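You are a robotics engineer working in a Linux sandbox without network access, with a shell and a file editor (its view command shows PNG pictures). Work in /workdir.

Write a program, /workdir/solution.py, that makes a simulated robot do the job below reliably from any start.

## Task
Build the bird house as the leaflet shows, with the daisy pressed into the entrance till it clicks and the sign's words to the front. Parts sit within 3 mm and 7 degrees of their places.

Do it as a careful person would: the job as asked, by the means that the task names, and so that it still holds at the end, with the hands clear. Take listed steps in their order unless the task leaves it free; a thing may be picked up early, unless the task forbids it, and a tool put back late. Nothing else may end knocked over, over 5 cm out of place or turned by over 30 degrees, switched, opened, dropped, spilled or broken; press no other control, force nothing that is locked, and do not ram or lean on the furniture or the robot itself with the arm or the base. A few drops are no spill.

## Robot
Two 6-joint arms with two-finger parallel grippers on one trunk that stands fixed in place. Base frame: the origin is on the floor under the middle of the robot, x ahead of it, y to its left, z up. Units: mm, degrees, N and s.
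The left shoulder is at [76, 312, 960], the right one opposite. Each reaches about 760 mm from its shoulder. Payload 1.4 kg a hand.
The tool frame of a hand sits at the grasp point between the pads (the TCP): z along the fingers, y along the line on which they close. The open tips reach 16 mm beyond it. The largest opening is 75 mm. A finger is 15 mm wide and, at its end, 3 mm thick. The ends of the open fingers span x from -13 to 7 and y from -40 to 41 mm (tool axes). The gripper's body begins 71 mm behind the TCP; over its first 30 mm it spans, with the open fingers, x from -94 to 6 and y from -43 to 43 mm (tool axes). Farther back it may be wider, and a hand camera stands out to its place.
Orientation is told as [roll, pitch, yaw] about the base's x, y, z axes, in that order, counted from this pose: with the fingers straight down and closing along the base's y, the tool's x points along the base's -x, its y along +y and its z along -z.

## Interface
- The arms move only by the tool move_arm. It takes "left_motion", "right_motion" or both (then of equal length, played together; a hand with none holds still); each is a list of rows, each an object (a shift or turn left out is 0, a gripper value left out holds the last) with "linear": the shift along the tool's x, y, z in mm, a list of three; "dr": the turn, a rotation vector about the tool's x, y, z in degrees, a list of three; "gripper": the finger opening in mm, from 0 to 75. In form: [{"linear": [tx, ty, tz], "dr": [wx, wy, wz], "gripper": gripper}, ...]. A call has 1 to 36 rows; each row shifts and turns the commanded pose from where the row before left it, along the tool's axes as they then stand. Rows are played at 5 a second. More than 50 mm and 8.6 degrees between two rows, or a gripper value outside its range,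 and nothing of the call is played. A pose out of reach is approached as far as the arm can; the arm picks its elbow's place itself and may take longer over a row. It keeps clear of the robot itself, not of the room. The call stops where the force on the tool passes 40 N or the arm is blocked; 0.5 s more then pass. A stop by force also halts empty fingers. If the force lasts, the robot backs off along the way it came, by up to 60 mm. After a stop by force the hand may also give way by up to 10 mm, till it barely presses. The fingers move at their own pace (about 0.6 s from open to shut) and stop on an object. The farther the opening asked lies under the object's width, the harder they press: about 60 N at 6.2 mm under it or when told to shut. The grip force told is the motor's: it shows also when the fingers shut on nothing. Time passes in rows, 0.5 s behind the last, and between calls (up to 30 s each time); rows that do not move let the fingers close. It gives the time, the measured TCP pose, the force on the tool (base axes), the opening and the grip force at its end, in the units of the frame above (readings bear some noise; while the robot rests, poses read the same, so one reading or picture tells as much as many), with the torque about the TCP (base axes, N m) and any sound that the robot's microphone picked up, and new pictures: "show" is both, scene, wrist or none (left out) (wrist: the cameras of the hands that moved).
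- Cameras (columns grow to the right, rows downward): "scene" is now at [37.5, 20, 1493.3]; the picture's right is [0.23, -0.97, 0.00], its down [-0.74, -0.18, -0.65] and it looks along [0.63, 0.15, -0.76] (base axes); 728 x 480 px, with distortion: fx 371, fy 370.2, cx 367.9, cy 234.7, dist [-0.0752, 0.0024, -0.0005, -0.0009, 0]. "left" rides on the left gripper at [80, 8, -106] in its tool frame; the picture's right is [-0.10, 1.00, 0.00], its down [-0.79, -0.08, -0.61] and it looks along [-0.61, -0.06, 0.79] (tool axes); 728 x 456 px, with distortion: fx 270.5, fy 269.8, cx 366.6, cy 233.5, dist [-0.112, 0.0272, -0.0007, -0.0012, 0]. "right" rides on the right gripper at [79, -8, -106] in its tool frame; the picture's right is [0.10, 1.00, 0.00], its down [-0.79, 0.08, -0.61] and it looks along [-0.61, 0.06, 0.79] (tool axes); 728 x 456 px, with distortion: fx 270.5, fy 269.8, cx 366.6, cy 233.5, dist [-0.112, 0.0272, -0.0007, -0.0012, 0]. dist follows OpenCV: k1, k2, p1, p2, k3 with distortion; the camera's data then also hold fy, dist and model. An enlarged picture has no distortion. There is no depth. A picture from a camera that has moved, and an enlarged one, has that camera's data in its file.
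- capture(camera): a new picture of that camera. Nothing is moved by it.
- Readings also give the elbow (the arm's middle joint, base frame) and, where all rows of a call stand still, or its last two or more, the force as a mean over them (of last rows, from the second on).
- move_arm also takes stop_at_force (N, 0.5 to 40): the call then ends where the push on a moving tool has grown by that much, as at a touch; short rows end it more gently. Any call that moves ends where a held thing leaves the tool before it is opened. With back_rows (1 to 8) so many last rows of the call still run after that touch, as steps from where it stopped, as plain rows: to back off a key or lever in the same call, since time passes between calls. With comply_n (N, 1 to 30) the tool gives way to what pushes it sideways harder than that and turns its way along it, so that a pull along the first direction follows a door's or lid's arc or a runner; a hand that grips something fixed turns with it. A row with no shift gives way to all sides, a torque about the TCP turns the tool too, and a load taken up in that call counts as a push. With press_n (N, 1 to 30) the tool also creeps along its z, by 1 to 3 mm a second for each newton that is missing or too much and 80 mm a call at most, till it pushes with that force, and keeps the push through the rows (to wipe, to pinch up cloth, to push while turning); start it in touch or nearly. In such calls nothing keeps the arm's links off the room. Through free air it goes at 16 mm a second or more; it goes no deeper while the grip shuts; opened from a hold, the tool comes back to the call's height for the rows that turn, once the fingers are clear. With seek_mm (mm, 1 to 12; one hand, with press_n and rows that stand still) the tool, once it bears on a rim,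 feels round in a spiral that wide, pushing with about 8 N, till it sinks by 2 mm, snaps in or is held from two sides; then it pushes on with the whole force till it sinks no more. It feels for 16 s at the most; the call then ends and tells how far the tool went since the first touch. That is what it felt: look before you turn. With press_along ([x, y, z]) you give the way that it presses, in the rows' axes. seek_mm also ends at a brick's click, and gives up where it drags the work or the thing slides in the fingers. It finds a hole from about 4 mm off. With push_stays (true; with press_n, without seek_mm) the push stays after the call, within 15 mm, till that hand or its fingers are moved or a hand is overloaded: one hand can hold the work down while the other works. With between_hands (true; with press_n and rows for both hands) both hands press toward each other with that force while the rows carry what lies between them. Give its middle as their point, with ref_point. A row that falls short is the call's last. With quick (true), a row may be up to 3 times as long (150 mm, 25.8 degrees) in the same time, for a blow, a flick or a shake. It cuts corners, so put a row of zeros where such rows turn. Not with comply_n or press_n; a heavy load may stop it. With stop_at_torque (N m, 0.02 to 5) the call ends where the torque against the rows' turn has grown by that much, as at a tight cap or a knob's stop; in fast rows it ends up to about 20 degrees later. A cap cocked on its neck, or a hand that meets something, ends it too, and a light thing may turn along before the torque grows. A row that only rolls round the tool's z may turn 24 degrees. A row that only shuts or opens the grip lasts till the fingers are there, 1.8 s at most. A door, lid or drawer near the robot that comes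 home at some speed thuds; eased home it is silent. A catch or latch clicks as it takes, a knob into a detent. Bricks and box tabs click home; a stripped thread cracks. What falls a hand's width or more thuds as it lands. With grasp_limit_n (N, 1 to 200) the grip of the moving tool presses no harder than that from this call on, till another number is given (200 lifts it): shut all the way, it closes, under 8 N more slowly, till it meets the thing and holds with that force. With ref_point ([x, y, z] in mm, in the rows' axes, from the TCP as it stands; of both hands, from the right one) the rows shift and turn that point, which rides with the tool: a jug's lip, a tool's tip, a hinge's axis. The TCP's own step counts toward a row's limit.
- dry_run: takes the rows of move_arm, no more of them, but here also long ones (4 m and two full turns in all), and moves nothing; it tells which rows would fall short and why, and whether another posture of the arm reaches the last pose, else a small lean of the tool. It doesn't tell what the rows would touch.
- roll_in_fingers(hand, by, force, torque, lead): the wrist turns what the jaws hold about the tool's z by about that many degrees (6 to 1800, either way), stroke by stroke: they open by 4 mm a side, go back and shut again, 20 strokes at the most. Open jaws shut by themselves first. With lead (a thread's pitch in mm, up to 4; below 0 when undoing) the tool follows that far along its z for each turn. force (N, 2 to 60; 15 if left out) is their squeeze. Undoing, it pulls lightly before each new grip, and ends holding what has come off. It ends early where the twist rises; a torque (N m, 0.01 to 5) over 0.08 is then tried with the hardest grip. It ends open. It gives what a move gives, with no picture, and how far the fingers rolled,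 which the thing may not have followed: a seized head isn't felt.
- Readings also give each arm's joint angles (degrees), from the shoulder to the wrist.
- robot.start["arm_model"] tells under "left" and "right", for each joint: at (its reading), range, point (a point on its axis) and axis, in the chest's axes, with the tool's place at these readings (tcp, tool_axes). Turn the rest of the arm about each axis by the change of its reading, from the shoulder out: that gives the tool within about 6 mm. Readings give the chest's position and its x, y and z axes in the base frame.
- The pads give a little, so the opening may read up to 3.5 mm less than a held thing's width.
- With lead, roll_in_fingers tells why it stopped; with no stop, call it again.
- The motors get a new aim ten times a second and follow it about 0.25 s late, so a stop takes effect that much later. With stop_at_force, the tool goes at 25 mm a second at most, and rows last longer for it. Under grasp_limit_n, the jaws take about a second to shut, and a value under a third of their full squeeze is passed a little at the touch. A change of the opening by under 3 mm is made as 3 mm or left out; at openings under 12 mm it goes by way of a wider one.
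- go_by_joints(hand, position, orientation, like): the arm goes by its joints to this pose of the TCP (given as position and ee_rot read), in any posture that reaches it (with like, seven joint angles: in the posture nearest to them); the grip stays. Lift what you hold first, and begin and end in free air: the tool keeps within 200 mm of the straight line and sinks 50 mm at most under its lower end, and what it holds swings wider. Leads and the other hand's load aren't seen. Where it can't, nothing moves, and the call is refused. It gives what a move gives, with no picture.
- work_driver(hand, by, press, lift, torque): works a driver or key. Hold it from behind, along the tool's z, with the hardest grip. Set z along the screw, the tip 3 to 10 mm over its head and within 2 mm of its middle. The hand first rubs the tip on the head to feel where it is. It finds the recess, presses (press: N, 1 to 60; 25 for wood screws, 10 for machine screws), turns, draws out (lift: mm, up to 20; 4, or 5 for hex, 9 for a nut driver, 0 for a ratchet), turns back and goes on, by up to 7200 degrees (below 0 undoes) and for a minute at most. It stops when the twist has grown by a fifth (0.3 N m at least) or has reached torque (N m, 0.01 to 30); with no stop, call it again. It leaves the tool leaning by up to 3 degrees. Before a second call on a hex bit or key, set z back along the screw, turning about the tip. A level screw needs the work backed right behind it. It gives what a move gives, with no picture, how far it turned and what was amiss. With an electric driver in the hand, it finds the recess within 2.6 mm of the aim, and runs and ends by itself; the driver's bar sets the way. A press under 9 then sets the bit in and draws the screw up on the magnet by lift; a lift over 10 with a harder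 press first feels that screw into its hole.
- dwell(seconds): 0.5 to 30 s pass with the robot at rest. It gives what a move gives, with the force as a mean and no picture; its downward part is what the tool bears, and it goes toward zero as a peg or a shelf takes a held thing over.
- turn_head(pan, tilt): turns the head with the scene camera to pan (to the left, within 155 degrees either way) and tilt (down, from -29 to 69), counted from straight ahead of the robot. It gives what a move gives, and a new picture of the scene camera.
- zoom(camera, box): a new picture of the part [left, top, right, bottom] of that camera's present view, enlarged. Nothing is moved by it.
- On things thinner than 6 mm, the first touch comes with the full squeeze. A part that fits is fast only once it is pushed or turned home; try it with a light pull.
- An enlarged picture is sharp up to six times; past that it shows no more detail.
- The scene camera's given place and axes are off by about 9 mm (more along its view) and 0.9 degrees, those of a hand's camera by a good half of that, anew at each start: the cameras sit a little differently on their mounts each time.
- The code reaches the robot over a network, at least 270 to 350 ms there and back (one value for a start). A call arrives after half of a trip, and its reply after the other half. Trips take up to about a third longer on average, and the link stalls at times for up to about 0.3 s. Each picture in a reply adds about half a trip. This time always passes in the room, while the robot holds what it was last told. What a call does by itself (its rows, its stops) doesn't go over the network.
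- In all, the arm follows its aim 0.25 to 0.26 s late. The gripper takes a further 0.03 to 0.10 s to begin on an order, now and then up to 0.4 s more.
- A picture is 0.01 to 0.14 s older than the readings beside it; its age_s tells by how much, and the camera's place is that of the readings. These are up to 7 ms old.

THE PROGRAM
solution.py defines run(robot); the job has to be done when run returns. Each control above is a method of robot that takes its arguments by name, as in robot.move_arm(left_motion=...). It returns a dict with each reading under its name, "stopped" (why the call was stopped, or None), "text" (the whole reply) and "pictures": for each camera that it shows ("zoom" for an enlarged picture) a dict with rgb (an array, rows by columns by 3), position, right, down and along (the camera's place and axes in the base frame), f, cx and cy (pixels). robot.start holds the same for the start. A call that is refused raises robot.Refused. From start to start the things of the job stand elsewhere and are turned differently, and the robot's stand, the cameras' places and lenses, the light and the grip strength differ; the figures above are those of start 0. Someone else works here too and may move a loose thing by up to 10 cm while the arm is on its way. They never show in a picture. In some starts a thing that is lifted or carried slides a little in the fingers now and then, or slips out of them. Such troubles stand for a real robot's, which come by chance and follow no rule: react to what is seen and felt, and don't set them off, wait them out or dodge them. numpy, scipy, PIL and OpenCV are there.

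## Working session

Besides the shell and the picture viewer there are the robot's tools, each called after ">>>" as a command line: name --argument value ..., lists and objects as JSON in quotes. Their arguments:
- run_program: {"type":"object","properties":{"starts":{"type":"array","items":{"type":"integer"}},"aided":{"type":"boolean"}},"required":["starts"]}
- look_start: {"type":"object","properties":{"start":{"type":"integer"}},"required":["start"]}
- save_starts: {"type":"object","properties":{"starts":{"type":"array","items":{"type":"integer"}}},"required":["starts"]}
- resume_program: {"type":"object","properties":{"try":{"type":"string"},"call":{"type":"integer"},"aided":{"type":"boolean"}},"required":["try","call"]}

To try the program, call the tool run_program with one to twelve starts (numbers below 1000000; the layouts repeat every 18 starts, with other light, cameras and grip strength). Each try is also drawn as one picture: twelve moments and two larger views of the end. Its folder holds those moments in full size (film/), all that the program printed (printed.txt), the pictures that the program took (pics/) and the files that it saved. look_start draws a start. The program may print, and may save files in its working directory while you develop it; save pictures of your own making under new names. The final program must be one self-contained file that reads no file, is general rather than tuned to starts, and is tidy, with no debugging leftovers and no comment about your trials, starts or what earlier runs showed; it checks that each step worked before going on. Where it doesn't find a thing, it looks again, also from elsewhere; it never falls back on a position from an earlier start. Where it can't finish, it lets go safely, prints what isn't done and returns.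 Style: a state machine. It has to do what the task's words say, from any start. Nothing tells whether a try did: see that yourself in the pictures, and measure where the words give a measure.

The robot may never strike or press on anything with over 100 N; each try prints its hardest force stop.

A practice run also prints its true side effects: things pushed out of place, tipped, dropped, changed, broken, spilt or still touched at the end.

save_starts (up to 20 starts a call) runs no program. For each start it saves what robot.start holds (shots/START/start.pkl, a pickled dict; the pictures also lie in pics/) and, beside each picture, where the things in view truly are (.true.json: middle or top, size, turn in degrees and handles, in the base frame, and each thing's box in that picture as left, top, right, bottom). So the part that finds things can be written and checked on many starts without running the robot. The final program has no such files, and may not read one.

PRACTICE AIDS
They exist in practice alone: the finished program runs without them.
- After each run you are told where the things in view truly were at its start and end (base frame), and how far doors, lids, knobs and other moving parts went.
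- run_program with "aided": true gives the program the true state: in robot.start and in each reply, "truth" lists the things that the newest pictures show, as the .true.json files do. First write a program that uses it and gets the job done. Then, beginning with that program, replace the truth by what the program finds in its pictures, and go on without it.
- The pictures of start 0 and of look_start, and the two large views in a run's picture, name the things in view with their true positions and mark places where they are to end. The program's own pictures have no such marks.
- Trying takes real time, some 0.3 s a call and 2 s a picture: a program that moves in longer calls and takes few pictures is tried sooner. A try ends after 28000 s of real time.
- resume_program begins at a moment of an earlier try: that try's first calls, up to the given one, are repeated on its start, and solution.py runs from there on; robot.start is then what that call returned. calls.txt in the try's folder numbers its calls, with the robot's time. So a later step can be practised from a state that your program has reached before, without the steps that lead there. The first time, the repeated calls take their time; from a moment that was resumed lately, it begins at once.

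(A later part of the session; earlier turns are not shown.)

>>> run_program --starts '[200,201,202,203,204,205,206,207,208,209,210,211]'

```text
start 200: the program ran to its end; ended at 1339 s after 721 calls; force stops 0; side effects: none; picture: runs/041_start200/film.png
truly, at the start (base frame, mm): lawn plate middle [557.0, 98.0, 758.0], turned 179.0 degrees; corner post middle [420.0, 497.0, 812.0], turned -90.0 degrees; corner post middle [420.0, 427.0, 812.0], turned -90.0 degrees; corner post middle [421.0, 357.0, 812.0], turned -90.0 degrees; corner post middle [421.0, 287.0, 812.0], turned -90.0 degrees; side wall middle [510.0, 457.0, 806.0], turned -90.0 degrees; side wall middle [511.0, 327.0, 806.0], turned -90.0 degrees; plain gable middle [620.0, 458.0, 833.0], turned -90.0 degrees; entrance gable middle [621.0, 328.0, 833.0], turned -90.0 degrees; pitched roof middle [615.0, -149.0, 802.0], turned -92.0 degrees; picket fence middle [427.0, -103.0, 782.0], turned -92.0 degrees; picket fence middle [423.0, -203.0, 782.0], turned -92.0 degrees; garden sign middle [501.0, -285.0, 800.0], turned -92.0 degrees; wooden bird middle [674.0, -299.0, 778.0], turned -23.0 degrees; daisy ring middle [494.0, -148.0, 768.0], turned 70.0 degrees; art brush middle [390.0, -490.0, 755.0], turned -90.0 degrees
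truly, at the end (base frame, mm): lawn plate middle [448.0, 71.0, 758.0], turned -90.0 degrees; corner post middle [429.0, 113.0, 811.0], turned -90.0 degrees; corner post middle [428.0, 29.0, 811.0], turned -2.0 degrees; entrance gable middle [428.0, 71.0, 843.0], turned -90.0 degrees; pitched roof middle [470.0, 71.0, 900.0], turned -90.0 degrees; picket fence middle [381.0, 131.0, 780.0], turned -91.0 degrees; picket fence middle [380.0, 11.0, 780.0], turned -90.0 degrees; garden sign middle [403.0, 144.0, 798.0], turned -89.0 degrees; wooden bird middle [470.0, 72.0, 957.0], turned -91.0 degrees; daisy ring middle [423.0, 71.0, 850.0], turned 89.0 degrees; art brush middle [390.0, -490.0, 755.0], turned -90.0 degrees; gel pot lid middle [500.0, -630.0, 783.0], turned -90.0 degrees; gel swatch tile middle [490.0, -490.0, 751.0], turned -90.0 degrees; gel pot middle [500.0, -630.0, 768.0], turned -90.0 degrees; gel swatch tile middle [490.0, -400.0, 751.0], turned -90.0 degrees; wall board middle [530.0, 392.0, 763.0], turned -90.0 degrees
truly, parts that move: thirty second key slides from 0 (shut) to 2 (open) mm: -0 at the start, -0 to -0 on the way, -0 at the end; sixty second key slides from 0 (shut) to 2 (open) mm: -0 at the start, -0 to -0 on the way, -0 at the end
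The bird house is built.

start 201: the program ran to its end; ended at 1488 s after 771 calls; force stops 0; side effects: none; picture: runs/041_start201/film.png
truly, at the start (base frame, mm): lawn plate middle [331.0, 16.0, 758.0], turned -99.0 degrees; corner post middle [224.0, 416.0, 812.0], turned -92.0 degrees; corner post middle [221.0, 346.0, 812.0], turned -92.0 degrees; corner post middle [218.0, 276.0, 812.0], turned -92.0 degrees; corner post middle [216.0, 206.0, 812.0], turned -92.0 degrees; side wall middle [312.0, 372.0, 806.0], turned -92.0 degrees; side wall middle [307.0, 242.0, 806.0], turned -92.0 degrees; plain gable middle [422.0, 368.0, 833.0], turned -92.0 degrees; entrance gable middle [417.0, 238.0, 833.0], turned -92.0 degrees; pitched roof middle [436.0, -233.0, 802.0], turned -96.0 degrees; picket fence middle [252.0, -172.0, 782.0], turned -96.0 degrees; picket fence middle [241.0, -271.0, 782.0], turned -96.0 degrees; garden sign middle [311.0, -360.0, 800.0], turned -96.0 degrees; wooden bird middle [425.0, -376.0, 779.0], turned -96.0 degrees; daisy ring middle [325.0, -214.0, 768.0], turned 32.0 degrees; roof board middle [352.0, -269.0, 759.0], turned -96.0 degrees
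truly, at the end (base frame, mm): lawn plate middle [432.0, 24.0, 758.0], turned -91.0 degrees; corner post middle [411.0, -18.0, 811.0], turned 176.0 degrees; corner post middle [413.0, 66.0, 811.0], turned -89.0 degrees; entrance gable middle [412.0, 24.0, 843.0], turned -91.0 degrees; pitched roof middle [453.0, 23.0, 900.0], turned -91.0 degrees; picket fence middle [365.0, 85.0, 780.0], turned -91.0 degrees; picket fence middle [362.0, -35.0, 780.0], turned -91.0 degrees; garden sign middle [388.0, 98.0, 798.0], turned -92.0 degrees; wooden bird middle [452.0, 25.0, 957.0], turned -92.0 degrees; daisy ring middle [406.0, 24.0, 850.0], turned -91.0 degrees; art brush middle [190.0, -590.0, 755.0], turned -90.0 degrees; gel swatch tile middle [290.0, -500.0, 751.0], turned -90.0 degrees; gel swatch tile middle [290.0, -590.0, 751.0], turned -90.0 degrees; thirty second key middle [457.0, -559.0, 849.0], slid to -0.0 (shut 0.0, open 2.0); sixty second key middle [457.0, -589.0, 849.0], slid to -0.0 (shut 0.0, open 2.0); gel pot lid middle [300.0, -730.0, 783.0], turned -90.0 degrees
truly, parts that move: thirty second key slides from 0 (shut) to 2 (open) mm: -0 at the start, -0 to -0 on the way, -0 at the end; sixty second key slides from 0 (shut) to 2 (open) mm: -0 at the start, -0 to -0 on the way, -0 at the end
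The bird house is built.

start 202: the program ran to its end; ended at 1318 s after 698 calls; force stops 0; side effects: none; picture: runs/041_start202/film.png
truly, at the start (base frame, mm): lawn plate middle [410.0, 16.0, 758.0], turned -88.0 degrees; corner post middle [288.0, 426.0, 812.0], turned -93.0 degrees; corner post middle [285.0, 356.0, 812.0], turned -93.0 degrees; corner post middle [282.0, 287.0, 812.0], turned -93.0 degrees; corner post middle [278.0, 217.0, 812.0], turned -93.0 degrees; side wall middle [376.0, 382.0, 806.0], turned -93.0 degrees; side wall middle [370.0, 252.0, 806.0], turned -93.0 degrees; plain gable middle [486.0, 377.0, 833.0], turned -93.0 degrees; entrance gable middle [480.0, 247.0, 833.0], turned -93.0 degrees; pitched roof middle [486.0, -233.0, 802.0], turned -91.0 degrees; picket fence middle [297.0, -188.0, 782.0], turned -91.0 degrees; picket fence middle [295.0, -288.0, 782.0], turned -91.0 degrees; garden sign middle [373.0, -370.0, 800.0], turned -91.0 degrees; wooden bird middle [538.0, -393.0, 778.0], turned -162.0 degrees; daisy ring middle [354.0, -225.0, 768.0], turned -152.0 degrees; roof board middle [405.0, -276.0, 759.0], turned -91.0 degrees
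truly, at the end (base frame, mm): lawn plate middle [435.0, 32.0, 758.0], turned -88.0 degrees; corner post middle [417.0, -11.0, 811.0], turned -178.0 degrees; corner post middle [498.0, 77.0, 811.0], turned -178.0 degrees; corner post middle [414.0, 73.0, 811.0], turned 5.0 degrees; plain gable middle [500.0, 35.0, 843.0], turned -88.0 degrees; entrance gable middle [416.0, 31.0, 843.0], turned -88.0 degrees; pitched roof middle [458.0, 33.0, 900.0], turned -87.0 degrees; picket fence middle [365.0, 89.0, 780.0], turned -88.0 degrees; picket fence middle [370.0, -30.0, 780.0], turned -88.0 degrees; garden sign middle [387.0, 104.0, 798.0], turned -87.0 degrees; wooden bird middle [458.0, 34.0, 957.0], turned -87.0 degrees; daisy ring middle [411.0, 31.0, 850.0], turned 92.0 degrees; art brush middle [240.0, -590.0, 755.0], turned -90.0 degrees; gel swatch tile middle [340.0, -500.0, 751.0], turned -90.0 degrees; gel swatch tile middle [340.0, -590.0, 751.0], turned -90.0 degrees; gel pot lid middle [350.0, -730.0, 783.0], turned -90.0 degrees
truly, parts that move: thirty second key slides from 0 (shut) to 2 (open) mm: -0 at the start, -0 to -0 on the way, -0 at the end; sixty second key slides from 0 (shut) to 2 (open) mm: -0 at the start, -0 to -0 on the way, -0 at the end
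The bird house is built.

start 203: the program ran to its end; ended at 1283 s after 696 calls; force stops 0; side effects: none; picture: runs/041_start203/film.png
truly, at the start (base frame, mm): lawn plate middle [438.0, 105.0, 758.0], turned -94.0 degrees; corner post middle [337.0, 483.0, 812.0], turned -88.0 degrees; corner post middle [339.0, 413.0, 812.0], turned -88.0 degrees; corner post middle [341.0, 343.0, 812.0], turned -88.0 degrees; corner post middle [343.0, 273.0, 812.0], turned -88.0 degrees; side wall middle [428.0, 446.0, 806.0], turned -88.0 degrees; side wall middle [432.0, 316.0, 806.0], turned -88.0 degrees; plain gable middle [538.0, 449.0, 833.0], turned -88.0 degrees; entrance gable middle [542.0, 319.0, 833.0], turned -88.0 degrees; pitched roof middle [516.0, -145.0, 802.0], turned -90.0 degrees; picket fence middle [326.0, -105.0, 782.0], turned -90.0 degrees; picket fence middle [326.0, -205.0, 782.0], turned -90.0 degrees; garden sign middle [406.0, -285.0, 800.0], turned -90.0 degrees; wooden bird middle [521.0, -288.0, 779.0], turned -90.0 degrees; daisy ring middle [412.0, -183.0, 768.0], turned -94.0 degrees; roof board middle [436.0, -190.0, 759.0], turned -90.0 degrees
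truly, at the end (base frame, mm): lawn plate middle [421.0, 71.0, 758.0], turned -92.0 degrees; corner post middle [400.0, 29.0, 811.0], turned -95.0 degrees; corner post middle [487.0, 110.0, 811.0], turned -92.0 degrees; corner post middle [402.0, 113.0, 811.0], turned -89.0 degrees; plain gable middle [485.0, 69.0, 843.0], turned -92.0 degrees; entrance gable middle [401.0, 71.0, 843.0], turned -92.0 degrees; pitched roof middle [443.0, 70.0, 900.0], turned -91.0 degrees; picket fence middle [355.0, 133.0, 780.0], turned -92.0 degrees; picket fence middle [351.0, 13.0, 780.0], turned -92.0 degrees; garden sign middle [378.0, 145.0, 798.0], turned -93.0 degrees; wooden bird middle [443.0, 72.0, 957.0], turned -92.0 degrees; daisy ring middle [396.0, 71.0, 850.0], turned 88.0 degrees; art brush middle [290.0, -490.0, 755.0], turned -90.0 degrees; gel pot lid middle [400.0, -630.0, 783.0], turned -90.0 degrees; gel swatch tile middle [390.0, -490.0, 751.0], turned -90.0 degrees; gel pot middle [400.0, -630.0, 768.0], turned -90.0 degrees
truly, parts that move: thirty second key slides from 0 (shut) to 2 (open) mm: -0 at the start, -0 to -0 on the way, -0 at the end; sixty second key slides from 0 (shut) to 2 (open) mm: -0 at the start, -0 to -0 on the way, -0 at the end
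The bird house is built.

start 204: the program ran to its end; ended at 1508 s after 766 calls; force stops 0; side effects: none; picture: runs/041_start204/film.png
truly, at the start (base frame, mm): lawn plate middle [396.0, -26.0, 758.0], turned 15.0 degrees; corner post middle [233.0, 387.0, 812.0], turned -86.0 degrees; corner post middle [238.0, 317.0, 812.0], turned -86.0 degrees; corner post middle [243.0, 247.0, 812.0], turned -86.0 degrees; corner post middle [248.0, 177.0, 812.0], turned -86.0 degrees; side wall middle [326.0, 353.0, 806.0], turned -86.0 degrees; side wall middle [335.0, 223.0, 806.0], turned -86.0 degrees; plain gable middle [436.0, 361.0, 833.0], turned -86.0 degrees; entrance gable middle [445.0, 231.0, 833.0], turned -86.0 degrees; pitched roof middle [442.0, -221.0, 799.0], turned -4.0 degrees; picket fence middle [235.0, -210.0, 782.0], turned -90.0 degrees; picket fence middle [235.0, -310.0, 782.0], turned -90.0 degrees; garden sign middle [315.0, -390.0, 800.0], turned -90.0 degrees; wooden bird middle [430.0, -394.0, 779.0], turned -90.0 degrees; daisy ring middle [199.0, -391.0, 768.0], turned 156.0 degrees; roof board middle [345.0, -295.0, 759.0], turned -90.0 degrees
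truly, at the end (base frame, mm): lawn plate middle [435.0, 26.0, 758.0], turned -89.0 degrees; corner post middle [416.0, -17.0, 811.0], turned 180.0 degrees; corner post middle [414.0, 67.0, 811.0], turned -176.0 degrees; entrance gable middle [416.0, 25.0, 843.0], turned -89.0 degrees; pitched roof middle [457.0, 26.0, 900.0], turned -88.0 degrees; picket fence middle [366.0, 85.0, 780.0], turned -88.0 degrees; picket fence middle [368.0, -36.0, 780.0], turned 91.0 degrees; garden sign middle [387.0, 98.0, 798.0], turned -87.0 degrees; wooden bird middle [457.0, 28.0, 957.0], turned -88.0 degrees; daisy ring middle [410.0, 25.0, 850.0], turned -88.0 degrees; art brush middle [190.0, -590.0, 755.0], turned -90.0 degrees; gel swatch tile middle [290.0, -500.0, 751.0], turned -90.0 degrees; gel swatch tile middle [290.0, -590.0, 751.0], turned -90.0 degrees; thirty second key middle [457.0, -559.0, 849.0], slid to -0.0 (shut 0.0, open 2.0); sixty second key middle [457.0, -589.0, 849.0], slid to -0.0 (shut 0.0, open 2.0); gel pot lid middle [300.0, -730.0, 783.0], turned -90.0 degrees
truly, parts that move: thirty second key slides from 0 (shut) to 2 (open) mm: -0 at the start, -0 to -0 on the way, -0 at the end; sixty second key slides from 0 (shut) to 2 (open) mm: -0 at the start, -0 to -0 on the way, -0 at the end
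The bird house is built.

start 205: the program ran to its end; ended at 1414 s after 747 calls; force stops 0; side effects: none; picture: runs/041_start205/film.png
truly, at the start (base frame, mm): lawn plate middle [478.0, -51.0, 758.0], turned -11.0 degrees; corner post middle [381.0, 350.0, 812.0], turned -89.0 degrees; corner post middle [382.0, 280.0, 812.0], turned -89.0 degrees; corner post middle [383.0, 210.0, 812.0], turned -89.0 degrees; corner post middle [384.0, 140.0, 812.0], turned -89.0 degrees; side wall middle [472.0, 311.0, 806.0], turned -89.0 degrees; side wall middle [473.0, 181.0, 806.0], turned -89.0 degrees; plain gable middle [582.0, 312.0, 833.0], turned -89.0 degrees; entrance gable middle [583.0, 182.0, 833.0], turned -89.0 degrees; pitched roof middle [575.0, -300.0, 802.0], turned -90.0 degrees; picket fence middle [385.0, -260.0, 782.0], turned -90.0 degrees; picket fence middle [385.0, -360.0, 782.0], turned -90.0 degrees; garden sign middle [465.0, -440.0, 800.0], turned -90.0 degrees; daisy ring middle [350.0, -466.0, 768.0], turned -155.0 degrees; roof board middle [495.0, -345.0, 759.0], turned -90.0 degrees; wall board middle [492.0, 246.0, 763.0], turned -89.0 degrees
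truly, at the end (base frame, mm): lawn plate middle [439.0, -26.0, 758.0], turned -89.0 degrees; corner post middle [420.0, -68.0, 811.0], turned -92.0 degrees; corner post middle [502.0, 17.0, 811.0], turned -179.0 degrees; corner post middle [503.0, -67.0, 811.0], turned -89.0 degrees; corner post middle [418.0, 16.0, 811.0], turned -178.0 degrees; side wall middle [460.0, 16.0, 816.0], turned -179.0 degrees; side wall middle [462.0, -68.0, 816.0], turned -179.0 degrees; plain gable middle [503.0, -24.0, 843.0], turned -89.0 degrees; entrance gable middle [420.0, -25.0, 843.0], turned -89.0 degrees; pitched roof middle [461.0, -25.0, 900.0], turned -89.0 degrees; picket fence middle [370.0, 33.0, 780.0], turned -89.0 degrees; picket fence middle [372.0, -87.0, 780.0], turned -89.0 degrees; garden sign middle [392.0, 47.0, 798.0], turned -89.0 degrees; wooden bird middle [462.0, -23.0, 957.0], turned -89.0 degrees; daisy ring middle [414.0, -26.0, 850.0], turned -89.0 degrees; art brush middle [340.0, -640.0, 755.0], turned -90.0 degrees
truly, parts that move: thirty second key slides from 0 (shut) to 2 (open) mm: -0 at the start, -0 to -0 on the way, -0 at the end
The bird house is built.

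start 206: the program ran to its end; ended at 1379 s after 690 calls; force stops 0; side effects: none; picture: runs/041_start206/film.png
truly, at the start (base frame, mm): lawn plate middle [533.0, 44.0, 758.0], turned 106.0 degrees; corner post middle [436.0, 457.0, 812.0], turned -86.0 degrees; corner post middle [440.0, 387.0, 812.0], turned -86.0 degrees; corner post middle [445.0, 317.0, 812.0], turned -86.0 degrees; corner post middle [449.0, 247.0, 812.0], turned -86.0 degrees; side wall middle [528.0, 423.0, 806.0], turned -86.0 degrees; side wall middle [536.0, 293.0, 806.0], turned -86.0 degrees; plain gable middle [638.0, 429.0, 833.0], turned -86.0 degrees; entrance gable middle [646.0, 300.0, 833.0], turned -86.0 degrees; pitched roof middle [625.0, -200.0, 802.0], turned -90.0 degrees; picket fence middle [435.0, -160.0, 782.0], turned -90.0 degrees; picket fence middle [435.0, -260.0, 782.0], turned -90.0 degrees; garden sign middle [515.0, -340.0, 800.0], turned -90.0 degrees; wooden bird middle [702.0, -363.0, 772.0], turned -160.0 degrees; daisy ring middle [505.0, -170.0, 768.0], turned -90.0 degrees; art brush middle [390.0, -540.0, 755.0], turned -90.0 degrees
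truly, at the end (base frame, mm): lawn plate middle [469.0, 35.0, 758.0], turned -90.0 degrees; corner post middle [450.0, 77.0, 811.0], turned -89.0 degrees; corner post middle [449.0, -7.0, 811.0], turned 88.0 degrees; entrance gable middle [449.0, 35.0, 843.0], turned -90.0 degrees; pitched roof middle [490.0, 35.0, 900.0], turned -89.0 degrees; picket fence middle [402.0, 95.0, 780.0], turned -90.0 degrees; picket fence middle [401.0, -25.0, 780.0], turned -90.0 degrees; garden sign middle [424.0, 108.0, 798.0], turned -91.0 degrees; wooden bird middle [491.0, 37.0, 957.0], turned -90.0 degrees; daisy ring middle [444.0, 35.0, 850.0], turned 176.0 degrees; art brush middle [390.0, -540.0, 755.0], turned -90.0 degrees; gel swatch tile middle [490.0, -540.0, 751.0], turned -90.0 degrees; gel swatch tile middle [490.0, -450.0, 751.0], turned -90.0 degrees; gel pot lid middle [500.0, -680.0, 783.0], turned -90.0 degrees; gel pot middle [500.0, -680.0, 768.0], turned -90.0 degrees
truly, parts that move: thirty second key slides from 0 (shut) to 2 (open) mm: -0 at the start, -0 to -0 on the way, -0 at the end
The bird house is built.

start 207: the program ran to its end; ended at 1502 s after 761 calls; force stops 0; side effects: none; picture: runs/041_start207/film.png
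truly, at the start (base frame, mm): lawn plate middle [477.0, -12.0, 758.0], turned 6.0 degrees; corner post middle [381.0, 370.0, 812.0], turned -84.0 degrees; corner post middle [388.0, 300.0, 812.0], turned -84.0 degrees; corner post middle [395.0, 230.0, 812.0], turned -84.0 degrees; corner post middle [402.0, 161.0, 812.0], turned -84.0 degrees; side wall middle [475.0, 339.0, 806.0], turned -84.0 degrees; side wall middle [488.0, 209.0, 806.0], turned -84.0 degrees; plain gable middle [584.0, 350.0, 833.0], turned -84.0 degrees; entrance gable middle [597.0, 220.0, 833.0], turned -84.0 degrees; pitched roof middle [559.0, -237.0, 802.0], turned -88.0 degrees; picket fence middle [368.0, -202.0, 782.0], turned -88.0 degrees; picket fence middle [370.0, -302.0, 782.0], turned -88.0 degrees; garden sign middle [452.0, -380.0, 800.0], turned -88.0 degrees; wooden bird middle [605.0, -391.0, 778.0], turned -162.0 degrees; daisy ring middle [426.0, -289.0, 768.0], turned -77.0 degrees; art brush middle [340.0, -590.0, 755.0], turned -90.0 degrees
truly, at the end (base frame, mm): lawn plate middle [430.0, 24.0, 758.0], turned -90.0 degrees; corner post middle [410.0, -18.0, 811.0], turned -2.0 degrees; corner post middle [494.0, 67.0, 811.0], turned -90.0 degrees; corner post middle [494.0, -17.0, 811.0], turned -90.0 degrees; corner post middle [410.0, 67.0, 811.0], turned 89.0 degrees; side wall middle [453.0, 67.0, 816.0], turned -180.0 degrees; side wall middle [453.0, -18.0, 816.0], turned 180.0 degrees; plain gable middle [494.0, 25.0, 843.0], turned -90.0 degrees; entrance gable middle [410.0, 25.0, 843.0], turned -90.0 degrees; pitched roof middle [452.0, 25.0, 900.0], turned -90.0 degrees; picket fence middle [361.0, 84.0, 780.0], turned -90.0 degrees; picket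 fence middle [362.0, -35.0, 780.0], turned -90.0 degrees; garden sign middle [383.0, 98.0, 798.0], turned -90.0 degrees; wooden bird middle [452.0, 26.0, 957.0], turned -89.0 degrees; daisy ring middle [405.0, 25.0, 850.0], turned -66.0 degrees; art brush middle [340.0, -590.0, 755.0], turned -90.0 degrees
truly, parts that move: thirty second key slides from 0 (shut) to 2 (open) mm: -0 at the start, -0 to -0 on the way, -0 at the end
Setback: the post has slipped from the fingers.
The bird house is built.

start 208: the program ran to its end; ended at 1269 s after 682 calls; force stops 0; side effects: none; picture: runs/041_start208/film.png
truly, at the start (base frame, mm): lawn plate middle [501.0, 76.0, 758.0], turned -93.0 degrees; corner post middle [386.0, 466.0, 812.0], turned -95.0 degrees; corner post middle [380.0, 396.0, 812.0], turned -95.0 degrees; corner post middle [375.0, 327.0, 812.0], turned -95.0 degrees; corner post middle [369.0, 257.0, 812.0], turned -95.0 degrees; side wall middle [473.0, 419.0, 806.0], turned -95.0 degrees; side wall middle [462.0, 289.0, 806.0], turned -95.0 degrees; plain gable middle [582.0, 410.0, 833.0], turned -95.0 degrees; entrance gable middle [572.0, 281.0, 833.0], turned -95.0 degrees; pitched roof middle [584.0, -189.0, 802.0], turned -88.0 degrees; picket fence middle [393.0, -155.0, 782.0], turned -88.0 degrees; picket fence middle [396.0, -255.0, 782.0], turned -88.0 degrees; garden sign middle [478.0, -332.0, 800.0], turned -88.0 degrees; wooden bird middle [624.0, -337.0, 778.0], turned -149.0 degrees; daisy ring middle [473.0, -212.0, 768.0], turned -177.0 degrees; art brush middle [340.0, -540.0, 755.0], turned -90.0 degrees
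truly, at the end (base frame, mm): lawn plate middle [430.0, 33.0, 758.0], turned -93.0 degrees; corner post middle [409.0, -8.0, 811.0], turned -94.0 degrees; corner post middle [497.0, 72.0, 811.0], turned -93.0 degrees; corner post middle [492.0, -12.0, 811.0], turned -93.0 degrees; corner post middle [413.0, 76.0, 811.0], turned -93.0 degrees; side wall middle [455.0, 74.0, 816.0], turned 177.0 degrees; side wall middle [451.0, -10.0, 816.0], turned 177.0 degrees; plain gable middle [495.0, 31.0, 843.0], turned -93.0 degrees; entrance gable middle [411.0, 33.0, 843.0], turned -93.0 degrees; pitched roof middle [453.0, 32.0, 900.0], turned -92.0 degrees; picket fence middle [366.0, 96.0, 780.0], turned -92.0 degrees; picket fence middle [360.0, -24.0, 780.0], turned -93.0 degrees; garden sign middle [388.0, 108.0, 798.0], turned -93.0 degrees; wooden bird middle [453.0, 33.0, 957.0], turned -91.0 degrees; daisy ring middle [406.0, 33.0, 850.0], turned 87.0 degrees; art brush middle [340.0, -540.0, 755.0], turned -90.0 degrees
truly, parts that move: thirty second key slides from 0 (shut) to 2 (open) mm: -0 at the start, -0 to -0 on the way, -0 at the end
Setback: the roof is not where it was.
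The bird house is built.

start 209: the program ran to its end; ended at 1500 s after 775 calls; force stops 0; side effects: none; picture: runs/041_start209/film.png
truly, at the start (base frame, mm): lawn plate middle [550.0, -13.0, 758.0], turned 92.0 degrees; corner post middle [415.0, 366.0, 812.0], turned -84.0 degrees; corner post middle [423.0, 296.0, 812.0], turned -84.0 degrees; corner post middle [431.0, 227.0, 812.0], turned -84.0 degrees; corner post middle [439.0, 157.0, 812.0], turned -84.0 degrees; side wall middle [509.0, 336.0, 806.0], turned -84.0 degrees; side wall middle [524.0, 207.0, 806.0], turned -84.0 degrees; plain gable middle [619.0, 348.0, 833.0], turned -84.0 degrees; entrance gable middle [633.0, 219.0, 833.0], turned -84.0 degrees; pitched roof middle [613.0, -246.0, 802.0], turned -91.0 degrees; picket fence middle [424.0, -203.0, 782.0], turned -91.0 degrees; picket fence middle [422.0, -303.0, 782.0], turned -91.0 degrees; garden sign middle [501.0, -384.0, 800.0], turned -91.0 degrees; wooden bird middle [656.0, -378.0, 778.0], turned 24.0 degrees; daisy ring middle [501.0, -268.0, 768.0], turned -120.0 degrees; art brush middle [390.0, -590.0, 755.0], turned -90.0 degrees
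truly, at the end (base frame, mm): lawn plate middle [456.0, 17.0, 758.0], turned -91.0 degrees; corner post middle [437.0, 59.0, 811.0], turned -88.0 degrees; corner post middle [521.0, 58.0, 811.0], turned -91.0 degrees; corner post middle [519.0, -26.0, 811.0], turned -93.0 degrees; corner post middle [435.0, -25.0, 811.0], turned 89.0 degrees; side wall middle [479.0, 59.0, 816.0], turned 179.0 degrees; side wall middle [478.0, -26.0, 816.0], turned 180.0 degrees; plain gable middle [520.0, 15.0, 843.0], turned -91.0 degrees; entrance gable middle [436.0, 17.0, 843.0], turned -92.0 degrees; pitched roof middle [478.0, 16.0, 900.0], turned -91.0 degrees; picket fence middle [389.0, 78.0, 780.0], turned -91.0 degrees; picket fence middle [387.0, -42.0, 780.0], turned -91.0 degrees; garden sign middle [411.0, 91.0, 798.0], turned -92.0 degrees; wooden bird middle [478.0, 18.0, 957.0], turned -91.0 degrees; daisy ring middle [431.0, 17.0, 850.0], turned 88.0 degrees; art brush middle [390.0, -590.0, 755.0], turned -90.0 degrees
Setback: the plate or board is not where it was.
The bird house is built.

start 210: the program ran to its end; ended at 1514 s after 779 calls; force stops 0; side effects: none; picture: runs/041_start210/film.png
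truly, at the start (base frame, mm): lawn plate middle [350.0, 42.0, 758.0], turned -82.0 degrees; corner post middle [223.0, 446.0, 812.0], turned -88.0 degrees; corner post middle [226.0, 376.0, 812.0], turned -88.0 degrees; corner post middle [228.0, 306.0, 812.0], turned -88.0 degrees; corner post middle [231.0, 236.0, 812.0], turned -88.0 degrees; side wall middle [315.0, 409.0, 806.0], turned -88.0 degrees; side wall middle [319.0, 279.0, 806.0], turned -88.0 degrees; plain gable middle [425.0, 413.0, 833.0], turned -88.0 degrees; entrance gable middle [429.0, 283.0, 833.0], turned -88.0 degrees; pitched roof middle [418.0, -203.0, 802.0], turned -89.0 degrees; picket fence middle [227.0, -168.0, 782.0], turned -89.0 degrees; picket fence middle [230.0, -268.0, 782.0], turned -89.0 degrees; garden sign middle [312.0, -346.0, 800.0], turned -89.0 degrees; wooden bird middle [468.0, -333.0, 778.0], turned -167.0 degrees; daisy ring middle [260.0, -373.0, 768.0], turned -1.0 degrees; roof board middle [339.0, -250.0, 759.0], turned -89.0 degrees
truly, at the end (base frame, mm): lawn plate middle [424.0, 21.0, 758.0], turned -88.0 degrees; corner post middle [405.0, -22.0, 811.0], turned 90.0 degrees; corner post middle [402.0, 62.0, 811.0], turned -87.0 degrees; entrance gable middle [404.0, 21.0, 843.0], turned -88.0 degrees; pitched roof middle [446.0, 22.0, 900.0], turned -88.0 degrees; picket fence middle [354.0, 79.0, 780.0], turned -88.0 degrees; picket fence middle [358.0, -41.0, 780.0], turned -88.0 degrees; garden sign middle [375.0, 93.0, 798.0], turned -85.0 degrees; wooden bird middle [445.0, 23.0, 957.0], turned -90.0 degrees; daisy ring middle [399.0, 21.0, 850.0], turned 92.0 degrees; art brush middle [190.0, -540.0, 755.0], turned -90.0 degrees; gel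 swatch tile middle [290.0, -540.0, 751.0], turned -90.0 degrees; gel swatch tile middle [290.0, -450.0, 751.0], turned -90.0 degrees; gel pot lid middle [300.0, -680.0, 783.0], turned -90.0 degrees; thirty second key middle [457.0, -509.0, 849.0], slid to -0.0 (shut 0.0, open 2.0); sixty second key middle [457.0, -539.0, 849.0], slid to -0.0 (shut 0.0, open 2.0)
truly, parts that move: thirty second key slides from 0 (shut) to 2 (open) mm: -0 at the start, -0 to -0 on the way, -0 at the end; sixty second key slides from 0 (shut) to 2 (open) mm: -0 at the start, -0 to -0 on the way, -0 at the end; glue nozzle turns from 0 (shut) to 120 (open) degrees: 120 at the start, 120 to 120 on the way, 120 at the end
The bird house is built.

start 211: the program ran to its end; ended at 1537 s after 834 calls; force stops 0; side effects: none; picture: runs/041_start211/film.png
truly, at the start (base frame, mm): lawn plate middle [456.0, -74.0, 758.0], turned -168.0 degrees; corner post middle [279.0, 340.0, 812.0], turned -91.0 degrees; corner post middle [278.0, 270.0, 812.0], turned -91.0 degrees; corner post middle [277.0, 200.0, 812.0], turned -91.0 degrees; corner post middle [276.0, 130.0, 812.0], turned -91.0 degrees; side wall middle [368.0, 299.0, 806.0], turned -91.0 degrees; side wall middle [366.0, 169.0, 806.0], turned -91.0 degrees; plain gable middle [478.0, 297.0, 833.0], turned -91.0 degrees; entrance gable middle [476.0, 167.0, 833.0], turned -91.0 degrees; pitched roof middle [465.0, -292.0, 802.0], turned -91.0 degrees; picket fence middle [276.0, -250.0, 782.0], turned -91.0 degrees; picket fence middle [275.0, -350.0, 782.0], turned -91.0 degrees; garden sign middle [354.0, -431.0, 800.0], turned -91.0 degrees; wooden bird middle [572.0, -418.0, 757.0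], turned 91.0 degrees; daisy ring middle [351.0, -286.0, 768.0], turned -29.0 degrees; roof board middle [385.0, -336.0, 759.0], turned -91.0 degrees
truly, at the end (base frame, mm): lawn plate middle [427.0, -33.0, 758.0], turned -90.0 degrees; corner post middle [407.0, 9.0, 811.0], turned -178.0 degrees; corner post middle [491.0, 9.0, 811.0], turned 0.0 degrees; corner post middle [407.0, -75.0, 811.0], turned -1.0 degrees; plain gable middle [491.0, -33.0, 843.0], turned -90.0 degrees; entrance gable middle [407.0, -33.0, 843.0], turned -90.0 degrees; pitched roof middle [448.0, -33.0, 900.0], turned -90.0 degrees; picket fence middle [359.0, 27.0, 780.0], turned -90.0 degrees; picket fence middle [358.0, -93.0, 780.0], turned 90.0 degrees; garden sign middle [381.0, 41.0, 798.0], turned -91.0 degrees; wooden bird middle [448.0, -31.0, 957.0], turned -89.0 degrees; daisy ring middle [402.0, -33.0, 850.0], turned -90.0 degrees; art brush middle [240.0, -640.0, 755.0], turned -90.0 degrees; gel swatch tile middle [340.0, -550.0, 751.0], turned -90.0 degrees; gel swatch tile middle [340.0, -640.0, 751.0], turned -90.0 degrees; blue t-shirt middle [321.0, 743.0, 782.0], its own corners (two of the hem, then the upper outer ends) [[325.0, 664.0, 751.0], [317.0, 736.0, 751.0], [419.0, 792.0, 751.0], [244.0, 688.0, 751.0]], the middle of its top edge [343.0, 827.0, 755.0], 21% lying open
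truly, parts that move: thirty second key slides from 0 (shut) to 2 (open) mm: -0 at the start, -0 to -0 on the way, -0 at the end; sixty second key slides from 0 (shut) to 2 (open) mm: -0 at the start, -0 to -0 on the way, -0 at the end
Setback: the fingers missed the bird.
The bird house is built.
```

View /workdir/runs/041_start207/film.png

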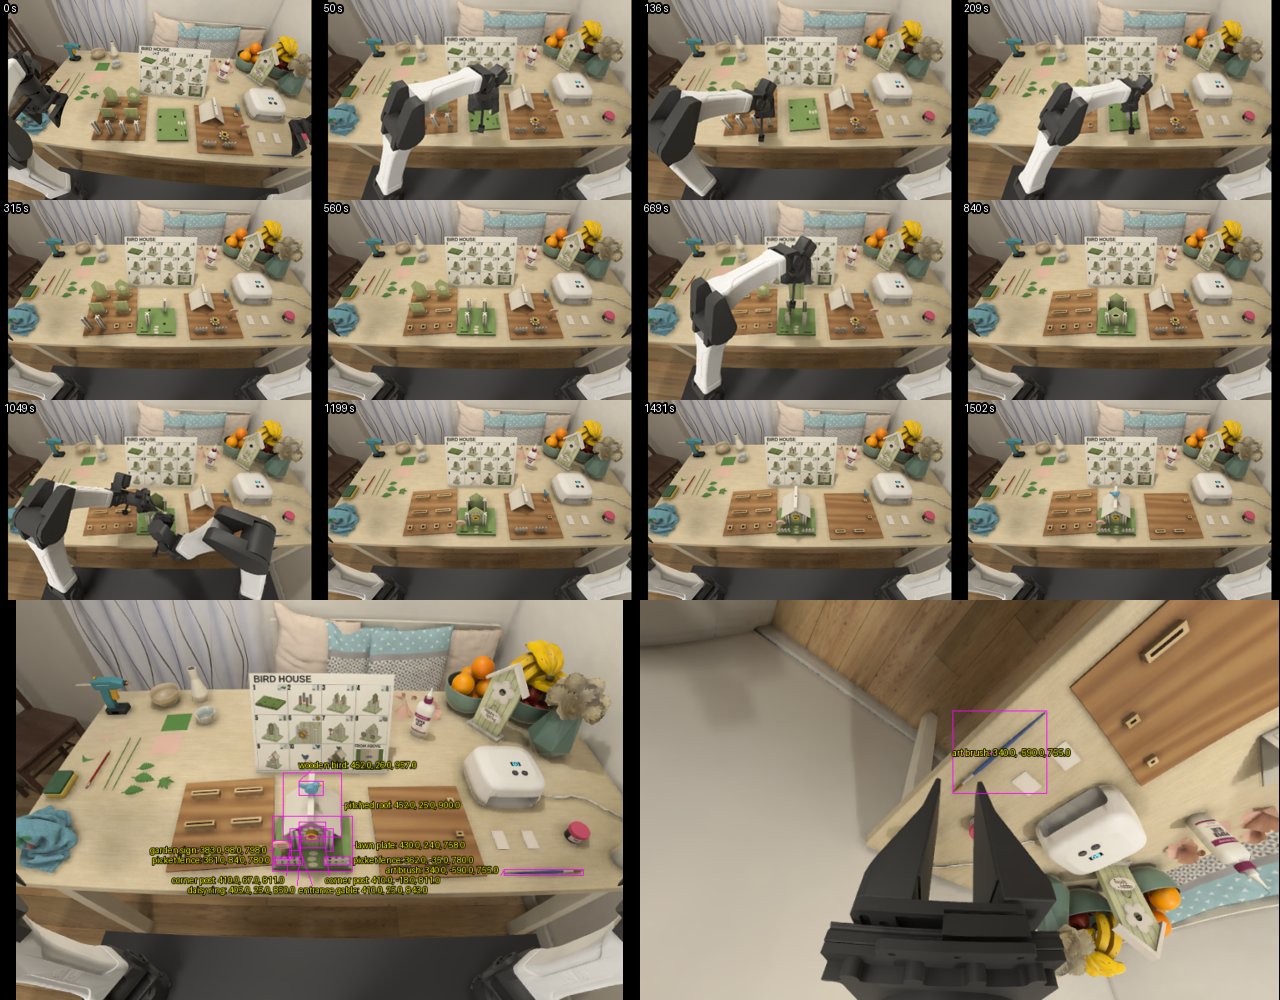

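```bash
cd /workdir; ls runs/041_start207 runs/041_start207/film; cat runs/041_start207/printed.txt
```

```text
runs/041_start207:
calls.txt
film
film.png
pics
printed.txt
solution.py

runs/041_start207/film:
00_0s.png
01_50s.png
02_136s.png
03_209s.png
04_315s.png
05_560s.png
06_669s.png
07_840s.png
08_1049s.png
09_1199s.png
10_1431s.png
11_1502s.png
Setback: the post has slipped from the fingers.
The bird house is built.
```

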